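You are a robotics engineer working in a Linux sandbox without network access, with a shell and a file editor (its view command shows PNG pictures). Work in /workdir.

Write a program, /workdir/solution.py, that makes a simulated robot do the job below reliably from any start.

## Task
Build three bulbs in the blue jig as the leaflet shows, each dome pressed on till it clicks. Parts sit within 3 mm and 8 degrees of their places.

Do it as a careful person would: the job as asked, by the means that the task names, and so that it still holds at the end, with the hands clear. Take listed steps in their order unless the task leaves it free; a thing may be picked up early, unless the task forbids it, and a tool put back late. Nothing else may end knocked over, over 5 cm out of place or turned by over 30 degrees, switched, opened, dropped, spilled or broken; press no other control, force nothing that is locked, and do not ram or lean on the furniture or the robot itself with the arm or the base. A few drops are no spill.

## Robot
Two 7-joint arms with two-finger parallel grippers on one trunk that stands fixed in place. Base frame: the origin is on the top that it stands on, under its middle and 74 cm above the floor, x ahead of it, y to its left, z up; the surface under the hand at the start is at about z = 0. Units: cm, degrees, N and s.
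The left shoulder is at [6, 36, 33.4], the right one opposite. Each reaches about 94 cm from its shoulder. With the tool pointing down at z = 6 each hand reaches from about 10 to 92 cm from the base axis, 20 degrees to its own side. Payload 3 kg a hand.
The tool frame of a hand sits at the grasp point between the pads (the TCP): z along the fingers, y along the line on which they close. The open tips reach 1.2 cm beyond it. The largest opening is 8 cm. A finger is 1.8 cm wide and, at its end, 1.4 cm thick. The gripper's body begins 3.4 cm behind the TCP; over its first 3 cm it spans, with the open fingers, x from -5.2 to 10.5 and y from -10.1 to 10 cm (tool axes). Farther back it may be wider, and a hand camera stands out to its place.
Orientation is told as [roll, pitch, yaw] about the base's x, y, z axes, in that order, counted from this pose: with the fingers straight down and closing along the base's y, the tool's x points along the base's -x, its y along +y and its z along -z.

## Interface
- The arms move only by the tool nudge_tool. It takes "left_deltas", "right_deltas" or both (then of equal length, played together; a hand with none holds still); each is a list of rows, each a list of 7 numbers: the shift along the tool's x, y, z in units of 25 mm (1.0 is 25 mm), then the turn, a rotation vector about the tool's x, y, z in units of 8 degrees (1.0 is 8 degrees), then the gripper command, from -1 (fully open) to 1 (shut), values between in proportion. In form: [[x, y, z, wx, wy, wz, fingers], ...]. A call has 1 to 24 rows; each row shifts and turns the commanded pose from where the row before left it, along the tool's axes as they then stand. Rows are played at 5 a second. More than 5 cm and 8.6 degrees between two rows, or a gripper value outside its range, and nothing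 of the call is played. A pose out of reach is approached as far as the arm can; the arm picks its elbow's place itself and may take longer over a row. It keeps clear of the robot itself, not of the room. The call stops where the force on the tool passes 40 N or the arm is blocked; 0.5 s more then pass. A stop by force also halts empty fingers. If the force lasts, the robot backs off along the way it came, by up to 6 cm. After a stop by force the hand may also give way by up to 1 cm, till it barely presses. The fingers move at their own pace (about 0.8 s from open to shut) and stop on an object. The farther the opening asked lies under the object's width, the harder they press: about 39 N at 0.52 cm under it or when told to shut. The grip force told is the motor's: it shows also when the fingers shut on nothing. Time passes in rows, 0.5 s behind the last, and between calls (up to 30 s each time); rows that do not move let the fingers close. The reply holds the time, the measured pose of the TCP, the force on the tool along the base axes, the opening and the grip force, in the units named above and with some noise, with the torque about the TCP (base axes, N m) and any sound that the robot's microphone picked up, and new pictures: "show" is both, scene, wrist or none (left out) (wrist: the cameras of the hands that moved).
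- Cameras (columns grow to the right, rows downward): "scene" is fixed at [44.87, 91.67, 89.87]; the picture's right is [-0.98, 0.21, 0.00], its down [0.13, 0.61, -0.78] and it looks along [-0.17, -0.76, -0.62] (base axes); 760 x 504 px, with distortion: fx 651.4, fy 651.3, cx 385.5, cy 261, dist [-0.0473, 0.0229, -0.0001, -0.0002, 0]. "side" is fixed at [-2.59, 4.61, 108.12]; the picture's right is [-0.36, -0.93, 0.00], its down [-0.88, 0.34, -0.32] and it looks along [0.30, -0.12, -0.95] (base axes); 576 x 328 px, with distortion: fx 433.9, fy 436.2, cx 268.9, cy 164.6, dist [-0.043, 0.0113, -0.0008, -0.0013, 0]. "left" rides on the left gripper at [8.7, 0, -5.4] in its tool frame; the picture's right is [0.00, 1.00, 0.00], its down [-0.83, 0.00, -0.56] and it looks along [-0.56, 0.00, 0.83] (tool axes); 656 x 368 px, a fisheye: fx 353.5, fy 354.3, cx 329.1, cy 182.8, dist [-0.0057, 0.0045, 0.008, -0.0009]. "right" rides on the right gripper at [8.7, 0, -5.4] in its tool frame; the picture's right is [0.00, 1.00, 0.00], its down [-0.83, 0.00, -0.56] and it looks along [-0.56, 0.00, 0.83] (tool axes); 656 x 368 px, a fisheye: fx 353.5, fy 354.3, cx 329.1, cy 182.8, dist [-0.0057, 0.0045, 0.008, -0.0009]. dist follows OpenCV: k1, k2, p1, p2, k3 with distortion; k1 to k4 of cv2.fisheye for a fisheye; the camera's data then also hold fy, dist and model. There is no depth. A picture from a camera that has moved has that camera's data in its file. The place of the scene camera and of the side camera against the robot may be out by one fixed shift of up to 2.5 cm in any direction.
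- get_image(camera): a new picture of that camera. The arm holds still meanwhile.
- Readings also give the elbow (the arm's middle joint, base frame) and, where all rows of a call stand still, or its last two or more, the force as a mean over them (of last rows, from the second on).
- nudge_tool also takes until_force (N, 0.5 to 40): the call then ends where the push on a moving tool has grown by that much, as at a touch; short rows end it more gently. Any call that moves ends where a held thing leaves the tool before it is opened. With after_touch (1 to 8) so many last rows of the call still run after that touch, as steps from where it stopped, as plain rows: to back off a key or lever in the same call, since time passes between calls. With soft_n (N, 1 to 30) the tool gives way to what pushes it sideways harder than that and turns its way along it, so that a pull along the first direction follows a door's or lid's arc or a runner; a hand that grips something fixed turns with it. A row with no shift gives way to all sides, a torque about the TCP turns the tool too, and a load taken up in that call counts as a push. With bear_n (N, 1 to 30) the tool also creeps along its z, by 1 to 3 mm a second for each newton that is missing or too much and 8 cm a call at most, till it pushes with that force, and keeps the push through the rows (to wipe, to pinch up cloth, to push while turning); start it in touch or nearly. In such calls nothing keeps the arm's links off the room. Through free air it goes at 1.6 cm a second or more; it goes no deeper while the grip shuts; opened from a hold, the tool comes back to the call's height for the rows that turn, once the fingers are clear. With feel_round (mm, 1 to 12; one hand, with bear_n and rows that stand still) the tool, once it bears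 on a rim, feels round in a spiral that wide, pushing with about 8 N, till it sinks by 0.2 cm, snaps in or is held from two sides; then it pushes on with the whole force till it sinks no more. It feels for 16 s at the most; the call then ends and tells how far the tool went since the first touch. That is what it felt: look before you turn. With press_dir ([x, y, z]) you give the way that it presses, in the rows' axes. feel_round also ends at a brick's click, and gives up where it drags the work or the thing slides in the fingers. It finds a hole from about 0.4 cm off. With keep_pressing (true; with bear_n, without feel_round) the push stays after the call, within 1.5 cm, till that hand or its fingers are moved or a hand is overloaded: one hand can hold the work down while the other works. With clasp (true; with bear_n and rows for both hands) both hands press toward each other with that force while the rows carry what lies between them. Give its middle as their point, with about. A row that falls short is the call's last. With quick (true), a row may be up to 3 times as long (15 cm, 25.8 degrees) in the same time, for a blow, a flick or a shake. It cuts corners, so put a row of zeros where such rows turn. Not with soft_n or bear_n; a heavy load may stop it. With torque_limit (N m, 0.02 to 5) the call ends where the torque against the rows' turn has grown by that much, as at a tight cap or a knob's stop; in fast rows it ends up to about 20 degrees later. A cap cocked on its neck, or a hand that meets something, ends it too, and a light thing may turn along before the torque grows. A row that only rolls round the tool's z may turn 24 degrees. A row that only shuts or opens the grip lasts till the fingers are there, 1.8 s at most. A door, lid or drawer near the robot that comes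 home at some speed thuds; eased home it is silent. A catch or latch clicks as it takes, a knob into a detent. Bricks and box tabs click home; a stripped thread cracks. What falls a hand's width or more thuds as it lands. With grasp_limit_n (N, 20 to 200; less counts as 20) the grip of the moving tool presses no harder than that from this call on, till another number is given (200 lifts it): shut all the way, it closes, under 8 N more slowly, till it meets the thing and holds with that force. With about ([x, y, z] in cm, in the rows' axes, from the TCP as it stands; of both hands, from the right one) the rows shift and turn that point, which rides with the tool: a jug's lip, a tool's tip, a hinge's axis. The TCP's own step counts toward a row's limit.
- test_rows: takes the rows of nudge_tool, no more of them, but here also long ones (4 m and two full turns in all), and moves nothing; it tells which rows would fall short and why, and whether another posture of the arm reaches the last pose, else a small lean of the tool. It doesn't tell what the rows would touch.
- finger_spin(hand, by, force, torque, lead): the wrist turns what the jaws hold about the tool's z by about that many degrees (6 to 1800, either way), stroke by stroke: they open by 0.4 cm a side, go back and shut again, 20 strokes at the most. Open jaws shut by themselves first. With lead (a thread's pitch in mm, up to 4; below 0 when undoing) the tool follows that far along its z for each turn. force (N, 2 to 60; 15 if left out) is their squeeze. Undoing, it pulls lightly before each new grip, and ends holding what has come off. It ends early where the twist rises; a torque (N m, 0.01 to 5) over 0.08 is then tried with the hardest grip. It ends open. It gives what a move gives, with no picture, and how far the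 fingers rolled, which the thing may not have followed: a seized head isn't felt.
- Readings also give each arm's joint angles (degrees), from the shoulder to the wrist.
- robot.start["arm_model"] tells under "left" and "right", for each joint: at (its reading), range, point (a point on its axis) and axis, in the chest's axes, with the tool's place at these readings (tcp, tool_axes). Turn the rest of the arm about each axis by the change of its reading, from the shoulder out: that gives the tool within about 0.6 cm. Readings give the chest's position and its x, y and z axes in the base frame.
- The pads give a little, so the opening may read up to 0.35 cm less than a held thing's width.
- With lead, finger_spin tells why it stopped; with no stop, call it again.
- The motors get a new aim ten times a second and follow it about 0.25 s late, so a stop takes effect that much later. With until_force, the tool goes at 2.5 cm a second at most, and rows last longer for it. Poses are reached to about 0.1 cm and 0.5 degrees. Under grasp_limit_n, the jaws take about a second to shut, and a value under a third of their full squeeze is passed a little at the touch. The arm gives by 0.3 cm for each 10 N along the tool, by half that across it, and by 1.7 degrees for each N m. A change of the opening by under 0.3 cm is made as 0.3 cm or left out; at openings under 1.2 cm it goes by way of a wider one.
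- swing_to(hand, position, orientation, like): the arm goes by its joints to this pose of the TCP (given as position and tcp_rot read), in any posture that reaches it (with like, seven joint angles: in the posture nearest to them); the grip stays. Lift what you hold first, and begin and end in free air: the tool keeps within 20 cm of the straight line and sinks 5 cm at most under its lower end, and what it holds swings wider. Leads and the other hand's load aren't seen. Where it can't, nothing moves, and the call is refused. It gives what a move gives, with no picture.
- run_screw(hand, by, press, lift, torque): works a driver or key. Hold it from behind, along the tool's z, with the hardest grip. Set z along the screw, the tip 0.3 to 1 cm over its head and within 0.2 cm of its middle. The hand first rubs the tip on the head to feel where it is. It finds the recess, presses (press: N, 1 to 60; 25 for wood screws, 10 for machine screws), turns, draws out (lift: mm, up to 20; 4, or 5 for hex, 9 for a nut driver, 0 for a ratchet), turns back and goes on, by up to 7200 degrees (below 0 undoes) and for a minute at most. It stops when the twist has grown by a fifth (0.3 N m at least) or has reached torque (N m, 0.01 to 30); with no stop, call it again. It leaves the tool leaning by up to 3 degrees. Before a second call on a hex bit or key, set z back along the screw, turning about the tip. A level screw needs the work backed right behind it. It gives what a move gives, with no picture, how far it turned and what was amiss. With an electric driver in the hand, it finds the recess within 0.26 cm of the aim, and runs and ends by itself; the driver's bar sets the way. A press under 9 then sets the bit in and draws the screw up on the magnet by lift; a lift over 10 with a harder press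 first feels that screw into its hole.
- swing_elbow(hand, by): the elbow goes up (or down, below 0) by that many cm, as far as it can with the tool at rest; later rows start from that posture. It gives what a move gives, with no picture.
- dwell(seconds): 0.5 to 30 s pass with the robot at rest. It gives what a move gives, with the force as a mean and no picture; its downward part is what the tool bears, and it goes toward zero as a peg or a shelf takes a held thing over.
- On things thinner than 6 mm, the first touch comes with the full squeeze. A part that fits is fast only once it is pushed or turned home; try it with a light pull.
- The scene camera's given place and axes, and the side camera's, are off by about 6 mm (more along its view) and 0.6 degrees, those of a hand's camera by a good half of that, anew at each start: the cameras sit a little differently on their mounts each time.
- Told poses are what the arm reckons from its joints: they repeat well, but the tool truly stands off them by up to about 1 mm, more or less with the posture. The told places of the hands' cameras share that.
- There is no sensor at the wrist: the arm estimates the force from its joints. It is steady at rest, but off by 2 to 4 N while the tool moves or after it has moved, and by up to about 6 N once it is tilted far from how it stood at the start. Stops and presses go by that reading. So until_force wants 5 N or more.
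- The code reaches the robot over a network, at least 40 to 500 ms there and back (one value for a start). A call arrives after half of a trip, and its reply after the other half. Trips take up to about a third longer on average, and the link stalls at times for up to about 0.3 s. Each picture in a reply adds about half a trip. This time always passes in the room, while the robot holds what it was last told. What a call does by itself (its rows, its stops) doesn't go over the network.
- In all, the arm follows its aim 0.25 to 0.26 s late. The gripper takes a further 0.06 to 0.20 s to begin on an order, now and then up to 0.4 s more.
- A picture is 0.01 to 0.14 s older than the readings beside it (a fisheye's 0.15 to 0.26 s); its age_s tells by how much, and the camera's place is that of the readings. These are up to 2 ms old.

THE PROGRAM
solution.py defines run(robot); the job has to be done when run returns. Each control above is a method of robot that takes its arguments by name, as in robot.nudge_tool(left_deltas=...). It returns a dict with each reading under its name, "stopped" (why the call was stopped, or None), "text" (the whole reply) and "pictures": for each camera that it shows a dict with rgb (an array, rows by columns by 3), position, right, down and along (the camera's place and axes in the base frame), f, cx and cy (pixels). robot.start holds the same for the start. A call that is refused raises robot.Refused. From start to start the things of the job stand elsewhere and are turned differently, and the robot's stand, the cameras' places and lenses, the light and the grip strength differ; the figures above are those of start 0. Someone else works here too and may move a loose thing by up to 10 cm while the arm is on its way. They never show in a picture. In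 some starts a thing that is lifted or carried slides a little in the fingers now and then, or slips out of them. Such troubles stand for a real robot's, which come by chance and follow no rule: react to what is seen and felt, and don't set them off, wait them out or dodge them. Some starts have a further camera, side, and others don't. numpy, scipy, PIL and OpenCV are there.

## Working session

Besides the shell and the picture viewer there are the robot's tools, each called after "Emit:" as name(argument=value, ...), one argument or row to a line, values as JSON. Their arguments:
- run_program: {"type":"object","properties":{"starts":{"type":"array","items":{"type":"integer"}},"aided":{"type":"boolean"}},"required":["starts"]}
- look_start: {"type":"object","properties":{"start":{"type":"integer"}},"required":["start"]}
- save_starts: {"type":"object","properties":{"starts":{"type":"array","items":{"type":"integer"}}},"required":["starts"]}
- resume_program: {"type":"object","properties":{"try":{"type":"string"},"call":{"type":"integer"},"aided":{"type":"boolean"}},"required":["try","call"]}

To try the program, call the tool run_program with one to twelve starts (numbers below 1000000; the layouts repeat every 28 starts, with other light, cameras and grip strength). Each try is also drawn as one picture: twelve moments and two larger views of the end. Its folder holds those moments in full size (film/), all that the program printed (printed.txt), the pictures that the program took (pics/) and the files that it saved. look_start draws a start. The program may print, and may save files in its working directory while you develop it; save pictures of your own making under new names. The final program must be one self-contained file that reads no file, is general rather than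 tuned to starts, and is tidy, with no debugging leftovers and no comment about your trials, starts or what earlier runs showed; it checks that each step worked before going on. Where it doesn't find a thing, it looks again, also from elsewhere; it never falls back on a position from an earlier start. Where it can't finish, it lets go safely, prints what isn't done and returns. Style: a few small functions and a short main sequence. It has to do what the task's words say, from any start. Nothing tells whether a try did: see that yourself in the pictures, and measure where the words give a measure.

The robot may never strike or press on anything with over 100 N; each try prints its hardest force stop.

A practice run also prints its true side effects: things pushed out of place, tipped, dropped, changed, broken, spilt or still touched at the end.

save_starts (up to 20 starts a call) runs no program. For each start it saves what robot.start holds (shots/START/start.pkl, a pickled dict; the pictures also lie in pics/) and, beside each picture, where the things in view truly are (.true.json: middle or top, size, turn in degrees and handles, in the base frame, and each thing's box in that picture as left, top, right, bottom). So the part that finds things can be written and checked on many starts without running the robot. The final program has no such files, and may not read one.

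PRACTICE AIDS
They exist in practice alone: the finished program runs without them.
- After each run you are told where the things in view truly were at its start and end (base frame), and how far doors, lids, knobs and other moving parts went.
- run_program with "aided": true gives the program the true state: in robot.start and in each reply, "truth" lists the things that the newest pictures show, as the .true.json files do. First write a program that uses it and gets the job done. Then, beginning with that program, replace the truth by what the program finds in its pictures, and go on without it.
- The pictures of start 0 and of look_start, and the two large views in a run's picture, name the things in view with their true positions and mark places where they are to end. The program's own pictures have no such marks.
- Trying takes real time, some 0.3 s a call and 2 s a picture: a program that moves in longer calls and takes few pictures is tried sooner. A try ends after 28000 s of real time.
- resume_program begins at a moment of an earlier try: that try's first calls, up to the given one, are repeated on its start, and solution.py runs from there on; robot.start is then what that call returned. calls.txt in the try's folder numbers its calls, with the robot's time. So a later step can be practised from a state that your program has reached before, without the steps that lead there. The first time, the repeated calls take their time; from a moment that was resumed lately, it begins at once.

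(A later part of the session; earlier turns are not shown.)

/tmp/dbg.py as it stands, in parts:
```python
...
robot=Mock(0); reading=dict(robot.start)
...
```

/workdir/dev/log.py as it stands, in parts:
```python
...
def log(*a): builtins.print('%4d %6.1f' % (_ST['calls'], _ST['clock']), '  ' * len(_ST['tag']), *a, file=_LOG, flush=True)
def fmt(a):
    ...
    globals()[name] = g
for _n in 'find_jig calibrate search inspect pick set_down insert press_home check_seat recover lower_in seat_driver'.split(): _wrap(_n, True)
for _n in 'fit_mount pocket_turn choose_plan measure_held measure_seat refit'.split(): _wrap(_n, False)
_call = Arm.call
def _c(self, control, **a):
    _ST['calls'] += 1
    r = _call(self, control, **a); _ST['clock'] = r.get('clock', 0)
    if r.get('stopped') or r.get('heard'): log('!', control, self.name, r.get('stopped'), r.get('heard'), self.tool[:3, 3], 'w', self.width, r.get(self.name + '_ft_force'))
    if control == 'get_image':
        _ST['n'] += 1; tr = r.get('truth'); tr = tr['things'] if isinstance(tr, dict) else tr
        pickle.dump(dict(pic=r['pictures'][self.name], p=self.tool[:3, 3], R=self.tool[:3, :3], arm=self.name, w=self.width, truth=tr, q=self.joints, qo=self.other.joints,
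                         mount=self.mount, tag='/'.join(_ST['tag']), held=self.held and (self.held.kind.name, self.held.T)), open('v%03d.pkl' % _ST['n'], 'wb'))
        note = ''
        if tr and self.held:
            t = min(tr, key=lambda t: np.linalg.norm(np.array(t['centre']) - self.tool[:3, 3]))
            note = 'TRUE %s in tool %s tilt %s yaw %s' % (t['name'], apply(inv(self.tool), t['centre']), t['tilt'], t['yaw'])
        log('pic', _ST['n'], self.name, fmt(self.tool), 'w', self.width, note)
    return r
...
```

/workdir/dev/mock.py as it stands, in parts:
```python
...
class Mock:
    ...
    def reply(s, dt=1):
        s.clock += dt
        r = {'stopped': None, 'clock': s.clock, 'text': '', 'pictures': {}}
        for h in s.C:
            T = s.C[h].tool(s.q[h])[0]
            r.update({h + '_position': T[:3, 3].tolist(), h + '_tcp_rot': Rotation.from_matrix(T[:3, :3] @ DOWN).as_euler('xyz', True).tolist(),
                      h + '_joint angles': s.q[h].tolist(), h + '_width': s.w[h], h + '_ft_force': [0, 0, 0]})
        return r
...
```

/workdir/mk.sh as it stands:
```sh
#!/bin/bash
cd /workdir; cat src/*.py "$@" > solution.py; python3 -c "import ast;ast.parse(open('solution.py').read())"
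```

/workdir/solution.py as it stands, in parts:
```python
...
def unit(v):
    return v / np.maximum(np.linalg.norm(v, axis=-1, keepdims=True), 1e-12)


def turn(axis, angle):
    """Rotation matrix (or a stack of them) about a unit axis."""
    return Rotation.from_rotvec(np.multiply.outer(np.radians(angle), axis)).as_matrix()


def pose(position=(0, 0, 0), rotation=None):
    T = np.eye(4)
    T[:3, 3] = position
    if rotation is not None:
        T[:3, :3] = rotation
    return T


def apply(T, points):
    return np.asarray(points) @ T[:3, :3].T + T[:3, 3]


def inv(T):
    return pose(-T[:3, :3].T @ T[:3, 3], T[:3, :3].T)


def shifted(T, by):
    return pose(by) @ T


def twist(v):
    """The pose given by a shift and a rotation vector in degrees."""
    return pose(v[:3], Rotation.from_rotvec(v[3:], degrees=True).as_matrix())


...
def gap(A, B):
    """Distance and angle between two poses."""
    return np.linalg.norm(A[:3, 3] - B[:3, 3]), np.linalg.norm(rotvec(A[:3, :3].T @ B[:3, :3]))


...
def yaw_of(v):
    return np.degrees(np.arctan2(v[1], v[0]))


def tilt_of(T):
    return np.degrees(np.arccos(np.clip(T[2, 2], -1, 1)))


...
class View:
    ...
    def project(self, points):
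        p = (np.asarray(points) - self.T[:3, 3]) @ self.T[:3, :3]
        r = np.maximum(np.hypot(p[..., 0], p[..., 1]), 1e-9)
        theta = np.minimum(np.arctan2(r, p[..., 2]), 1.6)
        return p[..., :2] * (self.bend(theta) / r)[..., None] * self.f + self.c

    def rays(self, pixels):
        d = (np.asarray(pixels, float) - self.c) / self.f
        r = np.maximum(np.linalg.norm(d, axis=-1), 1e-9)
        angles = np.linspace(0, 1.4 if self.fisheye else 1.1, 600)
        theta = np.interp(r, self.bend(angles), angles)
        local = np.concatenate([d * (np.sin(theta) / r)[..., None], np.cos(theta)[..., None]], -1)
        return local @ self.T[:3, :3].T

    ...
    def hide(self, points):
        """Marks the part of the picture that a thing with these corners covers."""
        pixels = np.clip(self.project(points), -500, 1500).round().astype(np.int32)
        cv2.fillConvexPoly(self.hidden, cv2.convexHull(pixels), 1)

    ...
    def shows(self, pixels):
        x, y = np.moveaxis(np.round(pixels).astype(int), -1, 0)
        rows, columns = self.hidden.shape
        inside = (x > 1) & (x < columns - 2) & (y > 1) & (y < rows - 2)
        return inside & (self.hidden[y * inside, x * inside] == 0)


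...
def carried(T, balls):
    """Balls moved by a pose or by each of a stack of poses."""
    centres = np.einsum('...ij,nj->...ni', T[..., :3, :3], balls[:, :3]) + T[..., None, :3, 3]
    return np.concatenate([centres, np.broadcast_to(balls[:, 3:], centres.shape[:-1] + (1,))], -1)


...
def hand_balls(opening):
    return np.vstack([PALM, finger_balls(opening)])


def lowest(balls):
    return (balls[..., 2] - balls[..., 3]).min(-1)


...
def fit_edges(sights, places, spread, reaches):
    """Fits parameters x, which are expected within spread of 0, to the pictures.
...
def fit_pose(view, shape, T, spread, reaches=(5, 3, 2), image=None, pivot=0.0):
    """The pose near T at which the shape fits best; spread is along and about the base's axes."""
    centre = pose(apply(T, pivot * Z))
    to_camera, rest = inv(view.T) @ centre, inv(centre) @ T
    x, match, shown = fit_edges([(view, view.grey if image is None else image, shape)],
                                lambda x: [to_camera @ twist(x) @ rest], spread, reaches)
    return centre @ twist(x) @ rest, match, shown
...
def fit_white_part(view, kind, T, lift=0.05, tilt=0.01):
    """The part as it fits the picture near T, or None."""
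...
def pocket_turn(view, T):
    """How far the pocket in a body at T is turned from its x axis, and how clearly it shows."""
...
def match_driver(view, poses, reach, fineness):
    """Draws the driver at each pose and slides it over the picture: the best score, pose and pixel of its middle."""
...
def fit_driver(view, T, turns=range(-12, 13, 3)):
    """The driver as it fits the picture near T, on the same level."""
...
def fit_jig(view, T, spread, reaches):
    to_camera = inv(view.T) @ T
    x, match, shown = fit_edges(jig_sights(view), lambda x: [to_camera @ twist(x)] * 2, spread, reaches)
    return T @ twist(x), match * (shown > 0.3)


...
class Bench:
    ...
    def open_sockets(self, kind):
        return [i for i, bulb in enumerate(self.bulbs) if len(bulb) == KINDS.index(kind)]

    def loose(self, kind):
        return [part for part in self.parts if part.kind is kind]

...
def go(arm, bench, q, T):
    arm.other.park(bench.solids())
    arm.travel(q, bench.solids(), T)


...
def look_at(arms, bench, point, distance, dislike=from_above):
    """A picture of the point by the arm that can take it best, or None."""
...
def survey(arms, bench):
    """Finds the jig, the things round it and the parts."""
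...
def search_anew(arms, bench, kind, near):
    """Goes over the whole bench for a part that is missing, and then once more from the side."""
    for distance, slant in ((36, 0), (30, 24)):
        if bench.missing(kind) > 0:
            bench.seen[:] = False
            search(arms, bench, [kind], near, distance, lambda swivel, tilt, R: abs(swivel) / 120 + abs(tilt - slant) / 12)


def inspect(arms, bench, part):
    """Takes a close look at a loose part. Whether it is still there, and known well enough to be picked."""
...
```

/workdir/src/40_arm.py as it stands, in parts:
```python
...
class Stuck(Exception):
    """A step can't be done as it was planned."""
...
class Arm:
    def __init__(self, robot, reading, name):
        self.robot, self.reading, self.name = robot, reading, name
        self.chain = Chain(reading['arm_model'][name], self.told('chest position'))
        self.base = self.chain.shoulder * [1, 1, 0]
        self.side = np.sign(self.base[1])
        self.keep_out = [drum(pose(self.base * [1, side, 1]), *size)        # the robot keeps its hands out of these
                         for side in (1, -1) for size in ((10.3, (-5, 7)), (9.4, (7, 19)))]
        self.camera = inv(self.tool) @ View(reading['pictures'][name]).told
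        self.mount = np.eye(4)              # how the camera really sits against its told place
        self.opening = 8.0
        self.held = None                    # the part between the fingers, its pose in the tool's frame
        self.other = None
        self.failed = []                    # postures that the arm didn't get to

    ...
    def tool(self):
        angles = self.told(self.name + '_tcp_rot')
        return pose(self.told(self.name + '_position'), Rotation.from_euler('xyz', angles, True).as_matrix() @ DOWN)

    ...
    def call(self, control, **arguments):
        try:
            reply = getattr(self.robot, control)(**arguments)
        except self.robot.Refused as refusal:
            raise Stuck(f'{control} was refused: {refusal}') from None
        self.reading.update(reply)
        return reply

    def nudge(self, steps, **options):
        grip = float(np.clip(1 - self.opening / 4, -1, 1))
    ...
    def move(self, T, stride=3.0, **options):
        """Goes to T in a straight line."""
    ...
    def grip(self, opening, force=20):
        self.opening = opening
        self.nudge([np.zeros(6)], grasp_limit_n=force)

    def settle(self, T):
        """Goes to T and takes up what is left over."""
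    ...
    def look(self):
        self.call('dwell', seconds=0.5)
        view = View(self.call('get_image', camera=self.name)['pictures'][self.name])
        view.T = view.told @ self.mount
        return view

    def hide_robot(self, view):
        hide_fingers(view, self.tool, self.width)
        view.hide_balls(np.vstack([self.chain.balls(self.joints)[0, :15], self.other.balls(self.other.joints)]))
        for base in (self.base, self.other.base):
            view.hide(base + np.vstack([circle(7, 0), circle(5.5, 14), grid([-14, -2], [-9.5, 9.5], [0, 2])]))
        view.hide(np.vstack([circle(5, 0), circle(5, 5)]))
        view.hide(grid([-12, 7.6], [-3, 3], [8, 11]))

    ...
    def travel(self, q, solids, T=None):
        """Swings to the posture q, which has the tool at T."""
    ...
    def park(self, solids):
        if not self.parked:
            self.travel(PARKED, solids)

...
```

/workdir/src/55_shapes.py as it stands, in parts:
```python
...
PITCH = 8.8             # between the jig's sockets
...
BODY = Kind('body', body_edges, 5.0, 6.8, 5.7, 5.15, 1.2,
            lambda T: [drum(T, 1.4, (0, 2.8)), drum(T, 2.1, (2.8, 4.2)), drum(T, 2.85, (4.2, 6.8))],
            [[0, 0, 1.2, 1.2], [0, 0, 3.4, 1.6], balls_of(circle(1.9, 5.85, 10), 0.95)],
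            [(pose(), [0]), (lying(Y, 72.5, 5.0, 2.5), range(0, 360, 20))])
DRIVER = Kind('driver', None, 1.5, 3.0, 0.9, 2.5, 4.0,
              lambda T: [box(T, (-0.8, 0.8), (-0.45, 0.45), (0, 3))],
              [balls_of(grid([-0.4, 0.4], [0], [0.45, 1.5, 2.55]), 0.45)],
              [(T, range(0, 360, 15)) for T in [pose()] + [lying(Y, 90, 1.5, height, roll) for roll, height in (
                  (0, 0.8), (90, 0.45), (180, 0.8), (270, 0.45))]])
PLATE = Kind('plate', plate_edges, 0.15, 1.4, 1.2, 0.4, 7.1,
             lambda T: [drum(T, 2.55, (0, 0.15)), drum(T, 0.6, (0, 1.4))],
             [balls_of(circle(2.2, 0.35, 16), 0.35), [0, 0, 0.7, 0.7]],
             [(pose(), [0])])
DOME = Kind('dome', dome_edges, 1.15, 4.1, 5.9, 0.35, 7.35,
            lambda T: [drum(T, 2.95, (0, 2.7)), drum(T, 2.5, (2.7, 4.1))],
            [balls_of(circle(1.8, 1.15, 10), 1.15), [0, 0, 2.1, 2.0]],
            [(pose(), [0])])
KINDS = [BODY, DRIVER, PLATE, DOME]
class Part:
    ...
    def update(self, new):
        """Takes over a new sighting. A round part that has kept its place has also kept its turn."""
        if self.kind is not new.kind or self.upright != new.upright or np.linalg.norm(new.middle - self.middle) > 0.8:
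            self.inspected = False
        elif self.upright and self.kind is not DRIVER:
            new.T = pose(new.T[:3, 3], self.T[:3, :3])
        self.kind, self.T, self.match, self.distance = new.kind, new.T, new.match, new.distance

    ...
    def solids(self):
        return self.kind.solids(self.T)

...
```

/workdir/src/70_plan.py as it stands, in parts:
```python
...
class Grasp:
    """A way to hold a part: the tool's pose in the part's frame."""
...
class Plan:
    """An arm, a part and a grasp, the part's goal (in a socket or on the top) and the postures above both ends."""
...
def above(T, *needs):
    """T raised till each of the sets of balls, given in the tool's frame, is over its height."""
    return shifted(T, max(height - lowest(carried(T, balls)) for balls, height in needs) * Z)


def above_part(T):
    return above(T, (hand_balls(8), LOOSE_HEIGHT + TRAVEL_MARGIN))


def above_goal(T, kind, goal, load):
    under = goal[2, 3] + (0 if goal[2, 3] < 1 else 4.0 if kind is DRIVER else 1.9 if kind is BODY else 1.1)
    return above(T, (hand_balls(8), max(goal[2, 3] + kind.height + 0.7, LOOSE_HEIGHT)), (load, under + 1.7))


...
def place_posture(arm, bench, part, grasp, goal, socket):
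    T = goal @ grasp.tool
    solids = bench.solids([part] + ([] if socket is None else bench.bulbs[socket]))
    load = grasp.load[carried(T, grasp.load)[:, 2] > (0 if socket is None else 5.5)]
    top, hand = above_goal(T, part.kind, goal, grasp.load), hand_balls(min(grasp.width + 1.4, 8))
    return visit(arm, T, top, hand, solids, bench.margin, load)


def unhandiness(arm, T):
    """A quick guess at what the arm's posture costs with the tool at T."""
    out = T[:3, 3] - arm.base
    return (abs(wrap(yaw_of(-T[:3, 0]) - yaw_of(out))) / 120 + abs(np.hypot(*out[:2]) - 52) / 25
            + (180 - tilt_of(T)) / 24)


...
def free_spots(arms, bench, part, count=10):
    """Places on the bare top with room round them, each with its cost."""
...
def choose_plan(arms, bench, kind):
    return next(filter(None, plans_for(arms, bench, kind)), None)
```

```bash
cd /workdir && cat > src/78_close.py <<'EOF'
# ---------------------------------------------------------------- measuring at close range

def hide_nearer(view, bench, point, but=()):
    for part in sum(bench.bulbs, bench.parts):
        if part not in but and np.linalg.norm(part.middle - view.eye) < np.linalg.norm(point - view.eye):
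            view.hide(part.hull)


def refit(view, bench, part):
    """Looks for the part where it was last seen. Whether it is there, as far as the picture can tell."""
    hide_nearer(view, bench, part.middle, [part])
    if view.shows(view.project(part.hull)).mean() < 0.6:
        return True
    if part.kind is DRIVER:
        new = fit_driver(view, part.T, (-4, 0, 4))
    else:
        new = fit_white_part(view, part.kind, part.T)
    if new is None or new.match < (0.8 if part.kind is DRIVER else 0.55):
        return False
    part.T = new.T
    return True


def fit_held_white_part(view, tool, held, width):
    def shape(eye):
        edges = held.kind.edges(eye)
        x, y, _ = apply(held.T, edges[:, 0]).T
        return edges[(x > 0) | (np.abs(y) < width / 2 + 0.1)]

    to_camera = inv(view.T) @ tool
    spread = [0.3, 0.1, 0.3, 1, 0.01 if held.kind is DOME else 5, 0.01]
    x, match, _ = fit_edges([(view, view.grey, shape)], lambda x: [to_camera @ twist(x) @ held.T], spread, (14, 9, 5, 3, 2))
    return twist(x) @ held.T, match


def fit_held_driver(view, tool, held):
    """The picture can't tell how far off the driver is, so it is taken to have slid along the fingers only."""
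    pinch = pose([0, 0, 0.9])
    poses = [tool @ pinch @ pose(rotation=turn(Y, angle)) @ inv(pinch) @ held.T for angle in range(-24, 25, 3)]
    match, T, pixel = match_driver(view, poses, 0.8, 22)
    if T is None:
        return held.T, 0
    T, eye, sight = inv(tool) @ T, apply(inv(tool), view.eye), view.rays(pixel) @ tool[:3, :3]
    middle = apply(T, DRIVER.middle)
    return shifted(T, eye + sight * (middle[0] - eye[0]) / sight[0] - middle), match


def measure_held(arm, view):
    """Finds how the part really sits between the fingers."""
    if not arm.holds:
        raise Stuck(f'the {arm.held.kind.name} has slipped out of the fingers')
    if arm.held.kind is DRIVER:
        T, match = fit_held_driver(view, arm.tool, arm.held)
    else:
        T, match = fit_held_white_part(view, arm.tool, arm.held, arm.width)
    arm.held.match = match
    if match > (0.75 if arm.held.kind is DRIVER else 0.45):
        arm.held.T = T


def measure_seat(view, bench, socket):
    """How far the socket, or the rim of the body in it, is from where it was thought to be."""
    bulb = bench.bulbs[socket]
    hide_nearer(view, bench, bench.seat(BODY, socket)[:3, 3], bulb)
    if bulb:
        old, point = bulb[0].T, BODY.height * Z
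        new, match, _ = fit_pose(view, body_edges, old, [0.3, 0.3, 0.3, 0.5, 0.5, 0.01], (9, 5, 3, 2), pivot=BODY.height)
    else:
        old, point = bench.jig, [(socket - 1) * PITCH, 0, 3.1]
        new, match = fit_jig(view, old, [0.3, 0.3, 0.3, 0.3, 0.3, 1], (9, 5, 3, 2))
    return (apply(new, point) - apply(old, point)) * (match > 0.4)
EOF
cat > src/80_act.py <<'EOF'
# ---------------------------------------------------------------- handling the parts

TOUCH = 6
# For each kind: how far above its seat it meets the socket's edge, where the lowering ends, how far above
# its seat it may stop and still be in, and how far the fingers open to let it go.
FITS = {BODY: (1.9, -0.5, 0.6, 7.2), DRIVER: (0.9, 0.3, 0.55, 1.25), PLATE: (0.9, -0.4, 0.4, 1.7), DOME: (0.65, -0.4, 0.4, 7.2)}
FEELING = np.array([(0, 0), (0.2, 0), (-0.2, 0), (0, 0.18), (0, -0.18), (0.4, 0), (-0.4, 0)])


def at_height(T, z):
    return shifted(T, (z - T[2, 3]) * Z)


def touch_down(arm, T, force=TOUCH, stride=0.3):
    """Goes down to T, or till it touches. Whether it has touched."""
    return bool(arm.move(T, stride, until_force=force)['stopped'])


def take(arm, part, grasp):
    """From right above the part: goes down, grips it and comes up again."""
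    T, height = part.T @ grasp.tool, arm.tool[2, 3]
    arm.settle(at_height(T, height))
    if touch_down(arm, T, 8, 1.0):
        raise Stuck(f'something is in the way to the {part.kind.name}')
    arm.settle(T)
    arm.grip(0, 25)
    if not 0.8 * part.kind.width - 0.1 < arm.width < max(grasp.width, part.kind.width) + 0.3:
        raise Stuck(f'the fingers have missed the {part.kind.name}')
    arm.held = Part(part.kind, inv(arm.tool) @ part.T)
    arm.move(at_height(T, height), 1.5)


def pick(bench, plan):
    arm, part = plan.arm, plan.part
    part.missed.append((arm, part.T @ plan.grasp.tool))
    arm.grip(plan.grasp.opening)
    go(arm, bench, plan.pick, above_part(part.T @ plan.grasp.tool))
    view = arm.look()
    arm.hide_robot(view)
    if not refit(view, bench, part):
        raise Stuck(f"the {part.kind.name} isn't where it was")
    take(arm, part, plan.grasp)
    part.missed.clear()
    bench.parts.remove(part)


def carry(bench, plan):
    T = above_goal(plan.goal @ plan.grasp.tool, plan.part.kind, plan.goal, plan.grasp.load)
    plan.arm.travel(plan.place, bench.solids(), T)


def let_go(arm, opening, height):
    arm.grip(opening)
    arm.held = None
    arm.move(at_height(arm.tool, height), 1.5)


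def set_down(bench, plan):
    arm, part = plan.arm, plan.part
    height = arm.tool[2, 3]
    measure_held(arm, arm.look())
    T = plan.goal @ inv(arm.held.T)
    if part.kind is DRIVER or lowest(carried(T, hand_balls(arm.width))) < 0.2:
        T = plan.goal @ plan.grasp.tool
    arm.settle(at_height(T, height))
    if not touch_down(arm, shifted(T, 1.5 * Z), 8, 1.0):
        touch_down(arm, shifted(T, -0.7 * Z))
    part.T, part.moved, part.inspected, part.distance = plan.goal, True, False, np.inf
    bench.parts.append(part)
    let_go(arm, plan.grasp.opening, height)


def aim(bench, plan):
    """The tool's pose with the part in its seat, from a picture that shows both."""
    arm = plan.arm
    view = arm.look()
    measure_held(arm, view)
    if gap(inv(arm.held.T), plan.grasp.tool)[1] > 14:
        raise Stuck(f'the {arm.held.kind.name} has turned in the fingers')
    arm.hide_robot(view)
    view.hide(apply(arm.tool, arm.held.hull))
    return shifted(plan.goal, measure_seat(view, bench, plan.socket)) @ inv(arm.held.T)


def lower_in(bench, plan):
    """Lowers the part into its socket. Where it stops on the edge, it looks again and tries a little aside."""
    arm, height = plan.arm, plan.arm.tool[2, 3]
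    edge_height, end, allowed, _ = FITS[plan.part.kind]
    for aside in FEELING:
        T = aim(bench, plan)
        T = shifted(T, aside @ unit(T[:3, :2].T * [1, 1, 0]))
        arm.settle(at_height(T, height))
        if not touch_down(arm, shifted(T, (edge_height + 0.7) * Z), 8, 1.0):
            arm.settle(shifted(T, (edge_height + 0.7) * Z))
            touch_down(arm, shifted(T, end * Z))
        if arm.holds and arm.tool[2, 3] - T[2, 3] < allowed:
            return T
        arm.move(at_height(arm.tool, height), 1.0)
    raise Stuck(f"the {plan.part.kind.name} doesn't go in")


def press(arm, seat, kind, forces):
    """Presses on the middle of the seated part with shut fingers. How far its top stands above where it should."""
    height, R = arm.tool[2, 3], arm.tool[:3, :3]
    tip = R @ [0.9 * np.clip(-R[2, 0] * 10, -1, 1), 0, 1.2]
    T = pose(apply(seat, kind.height * Z) - tip, R)
    arm.grip(0)
    arm.settle(at_height(T, height))
    touch_down(arm, shifted(T, 1.0 * Z), 8, 1.0)
    for force in forces:
        touched = touch_down(arm, shifted(T, -(0.2 + force / 25) * Z), force)
        if 'snap' in arm.sounds:
            break
    proud = arm.tool[2, 3] - T[2, 3] if touched else -1.0
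    arm.move(at_height(T, height), 1.5)
    return proud


def body_turn(bench, plan):
    """How far the seated body is turned from the jig's slots, by a look into it."""
    for distance in (16, 22, 30):
        view = look_at([plan.arm], bench, apply(plan.goal, 4 * Z), distance, lambda swivel, tilt, R: abs(swivel) / 120 + tilt / 5)
        body = view and fit_white_part(view, BODY, plan.goal, 0.2)
        if body:
            angle, clarity = pocket_turn(view, body.T)
            if clarity > 0.015:
                return angle
    return 0.0


def insert(bench, plan):
    """Puts the held part in its place and checks that it sits there. If it doesn't, it is taken up and put in again."""
    arm, part, kind = plan.arm, plan.part, plan.part.kind
    height, bulb = arm.tool[2, 3], bench.bulbs[plan.socket]
    for _ in range(3):
        arm.sounds.clear()
        T = lower_in(bench, plan)
        seat = at_height(T @ arm.held.T, kind.seat)
        if kind is DRIVER:
            arm.settle(shifted(T, 0.6 * Z))
        let_go(arm, FITS[kind][3], height)
        part.T = bench.seat(kind, plan.socket)
        bulb.append(part)
        if kind is BODY:
            angle = body_turn(bench, plan)
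            part.T = part.T @ pose(rotation=turn(Z, angle))
            if abs(angle) < 5:
                return
            seat = seat @ pose(rotation=turn(Z, angle))
            arm.grip(plan.grasp.opening)
            carry(bench, plan)
        else:
            proud = press(arm, seat, kind, (20, 32) if kind is DOME else (TOUCH,))
            if 'snap' in arm.sounds if kind is DOME else abs(proud) < 0.25:
                return
            seat = shifted(seat, max(proud, 0) * Z)
            arm.grip(plan.grasp.opening if kind is DOME else 1.9)
        bulb.pop()
        part.T = seat
        take(arm, part, plan.grasp)
    raise Stuck(f"the {kind.name} doesn't sit right")
EOF
cat > src/90_main.py <<'EOF'
# ---------------------------------------------------------------- the job

def rise(arm):
    arm.move(above(arm.tool, (hand_balls(8), max(lowest(carried(arm.tool, hand_balls(8))), 13)), (np.vstack([arm.load, [0, 0, 0, 0]]), 9)), 1.5)


def put_aside(arm, bench):
    """Stands what the hand holds on a free spot."""
    part, grasp = Part(arm.held.kind, arm.tool @ arm.held.T), Grasp(arm.held.kind, inv(arm.held.T), 2.1)
    goals = [(pose(spot, turn(Z, angle)), cost) for spot, cost in free_spots([arm, arm.other], bench, part)
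             for angle in range(0, 360, 30)]
    for goal, _ in sorted(goals, key=lambda goal: goal[1] + unhandiness(arm, goal[0] @ grasp.tool)):
        q, cost = place_posture(arm, bench, part, grasp, goal, None)
        if q is not None:
            plan = Plan(cost, arm, part, grasp, goal, None, None, q)
            carry(bench, plan)
            return set_down(bench, plan)
    raise Stuck(f'there is no place for the {part.kind.name}')


def recover(arms, bench, plan):
    """Gets the hand free and empty after a step has failed, and finds the part again."""
    arm, part, where = plan.arm, plan.part, plan.arm.tool[:3, 3]
    if not arm.holds:
        arm.held = None
        arm.grip(max(arm.opening, min(arm.width + 1, 8)))
    rise(arm)
    if arm.holds:
        return put_aside(arm, bench)
    arm.held, part.inspected = None, False
    if part in bench.parts:
        inspect(arms, bench, part)
    search_anew(arms, bench, part.kind, where)


def fit_all(arms, bench, kind):
    """Brings a part of this kind into each socket."""
    for _ in range(40):
        if not bench.open_sockets(kind):
            return
        search_anew(arms, bench, kind, bench.jig[:3, 3])
        plan = choose_plan(arms, bench, kind)
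        if plan is None:
            raise Stuck(f'no {kind.name} can be brought into the jig')
        if not plan.part.inspected:
            inspect(arms, bench, plan.part)
            continue
        try:
            pick(bench, plan)
            carry(bench, plan)
            (set_down if plan.socket is None else insert)(bench, plan)
        except Stuck:
            recover(arms, bench, plan)
    raise Stuck(f'a {kind.name} could not be fitted')


def run(robot):
    reading, bench = dict(robot.start), Bench()
    arms = left, right = Arm(robot, reading, 'left'), Arm(robot, reading, 'right')
    left.other, right.other = right, left
    try:
        for arm in arms:
            arm.move(at_height(arm.tool, max(arm.tool[2, 3], 36)))
        for arm in arms:
            arm.park(bench.solids())
        survey(arms, bench)
        for kind in KINDS:
            fit_all(arms, bench, kind)
    except Stuck as trouble:
        print('Not finished:', trouble, [len(bulb) for bulb in bench.bulbs])
    for arm in arms:
        arm.park(bench.solids())
EOF
python3 - <<'EOF'
p='/workdir/src/40_arm.py'; s=open(p).read()
s=s.replace("""        self.reading.update(reply)
        return reply
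""","""        self.reading.update(reply)
        self.sounds += [str(reply['heard'])] if reply.get('heard') else []
        return reply
""").replace("""        self.failed = [] ""","""        self.sounds = []
        self.failed = [] """)
open(p,'w').write(s)
p='/workdir/src/55_shapes.py'; s=open(p).read()
s=s.replace("5.9, 0.35, 7.35,","5.9, 0.5, 7.35,")
open(p,'w').write(s)
p='/workdir/src/70_plan.py'; s=open(p).read()
s=s.replace("goal[2, 3] + kind.height + 0.7,","goal[2, 3] + kind.height + 1.0,")
open(p,'w').write(s)
p='/workdir/dev/log.py'; s=open(p).read()
s=s.replace("'find_jig calibrate search inspect pick set_down insert press_home check_seat recover lower_in seat_driver'","'find_jig calibrate search inspect pick set_down insert recover put_aside'")
s=s.replace("'fit_mount pocket_turn choose_plan measure_held measure_seat refit'","'fit_mount pocket_turn press'")
s=s.replace("_ST['clock'] = r.get('clock', 0)","_ST['clock'] = r.get('clock', _ST['clock'])")
s=s.replace("""    if r.get('stopped') or r.get('heard'): log('!', control, self.name, r.get('stopped'), r.get('heard'), self.tool[:3, 3], 'w', self.width, r.get(self.name + '_ft_force'))
""","""    if r.get('stopped') or r.get('heard'): log('!', str(r.get('stopped'))[:60], r.get('heard') or '', self.tool[:3, 3], 'w', self.width, 'foot %.2f' % (self.tool @ self.held.T)[2, 3] if self.held else '')
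""")
old=s[s.index("        note = ''"):s.index("    return r\nArm.call")]
s=s.replace(old,"""        _ST['truth'] = tr
        log('pic', _ST['n'], self.name[0], fmt(self.tool))
""")
s+='''
def _true(kind, near):
    ts = [t for t in _ST['truth'] or [] if t['name'].endswith(kind.name)]
    t = min(ts, key=lambda t: np.linalg.norm(np.array(t['centre']) - near), default=None)
    return t
def _err(part, T):
    c = apply(T, part.kind.height / 2 * Z); t = _true(part.kind, c)
    if t is None: return np.full(3, np.nan), ''
    return c - t['centre'], 'tilt %.1f/%s yaw %.0f/%s' % (tilt_of(T), t.get('tilt'), yaw_of(T[:3, 0]), t.get('yaw'))
_refit = refit
def refit(view, bench, part):
    old = part.T; r = _refit(view, bench, part); e, n = _err(part, part.T)
    log('REFIT', part.kind.name, r, 'moved', part.T[:3, 3] - old[:3, 3], 'err', e, n); return r
_mh = measure_held
def measure_held(arm, view):
    old = arm.held.T; _mh(arm, view); e, n = _err(arm.held, arm.tool @ arm.held.T); e0, _ = _err(arm.held, arm.tool @ old); _ST['he'] = e; _ST['R'] = arm.tool[:3, :3]
    log('HELD', arm.held.kind.name, 'm%.2f w%.2f' % (arm.held.match, arm.width), 'prior err', e0 @ _ST['R'], 'err', e @ _ST['R'], n)
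_ms = measure_seat
def measure_seat(view, bench, socket):
    r = _ms(view, bench, socket); est = bench.seat(BODY, socket)[:3, 3] + r + 3.4 * Z
    t = _true(BODY, est) if bench.bulbs[socket] else None
    tc = np.array(t['centre']) if t else np.array([round(bench.jig[0, 3] - .2) + .2, round(bench.jig[1, 3]) - (socket - 1) * PITCH, 4.6])
    log('SEAT shift', r, 'err', (est - tc) @ _ST['R'], 'REL', (est - tc - _ST['he']) @ _ST['R']); return r
_fa = fit_all
def fit_all(arms, bench, kind):
    if kind is BODY:
        pickle.dump(dict(jig=bench.jig,tray=bench.tray,fixed=bench.fixed,screens=bench.screens,seen=bench.seen,parts=[(p.kind.name,p.T,p.match,p.distance) for p in bench.parts],mounts=[a.mount for a in arms]),open('bench.pkl','wb'))
    log('=====', kind.name, [len(bench.loose(k)) for k in KINDS]); _fa(arms, bench, kind)
'''
open(p,'w').write(s)
EOF
./mk.sh dev/log.py && python3 -c "
import runpy; g=runpy.run_path('solution.py'); print(len(g))"; python3 -m pyflakes solution.py 2>/dev/null | head; rm -f log.txt
```

```text
194
```

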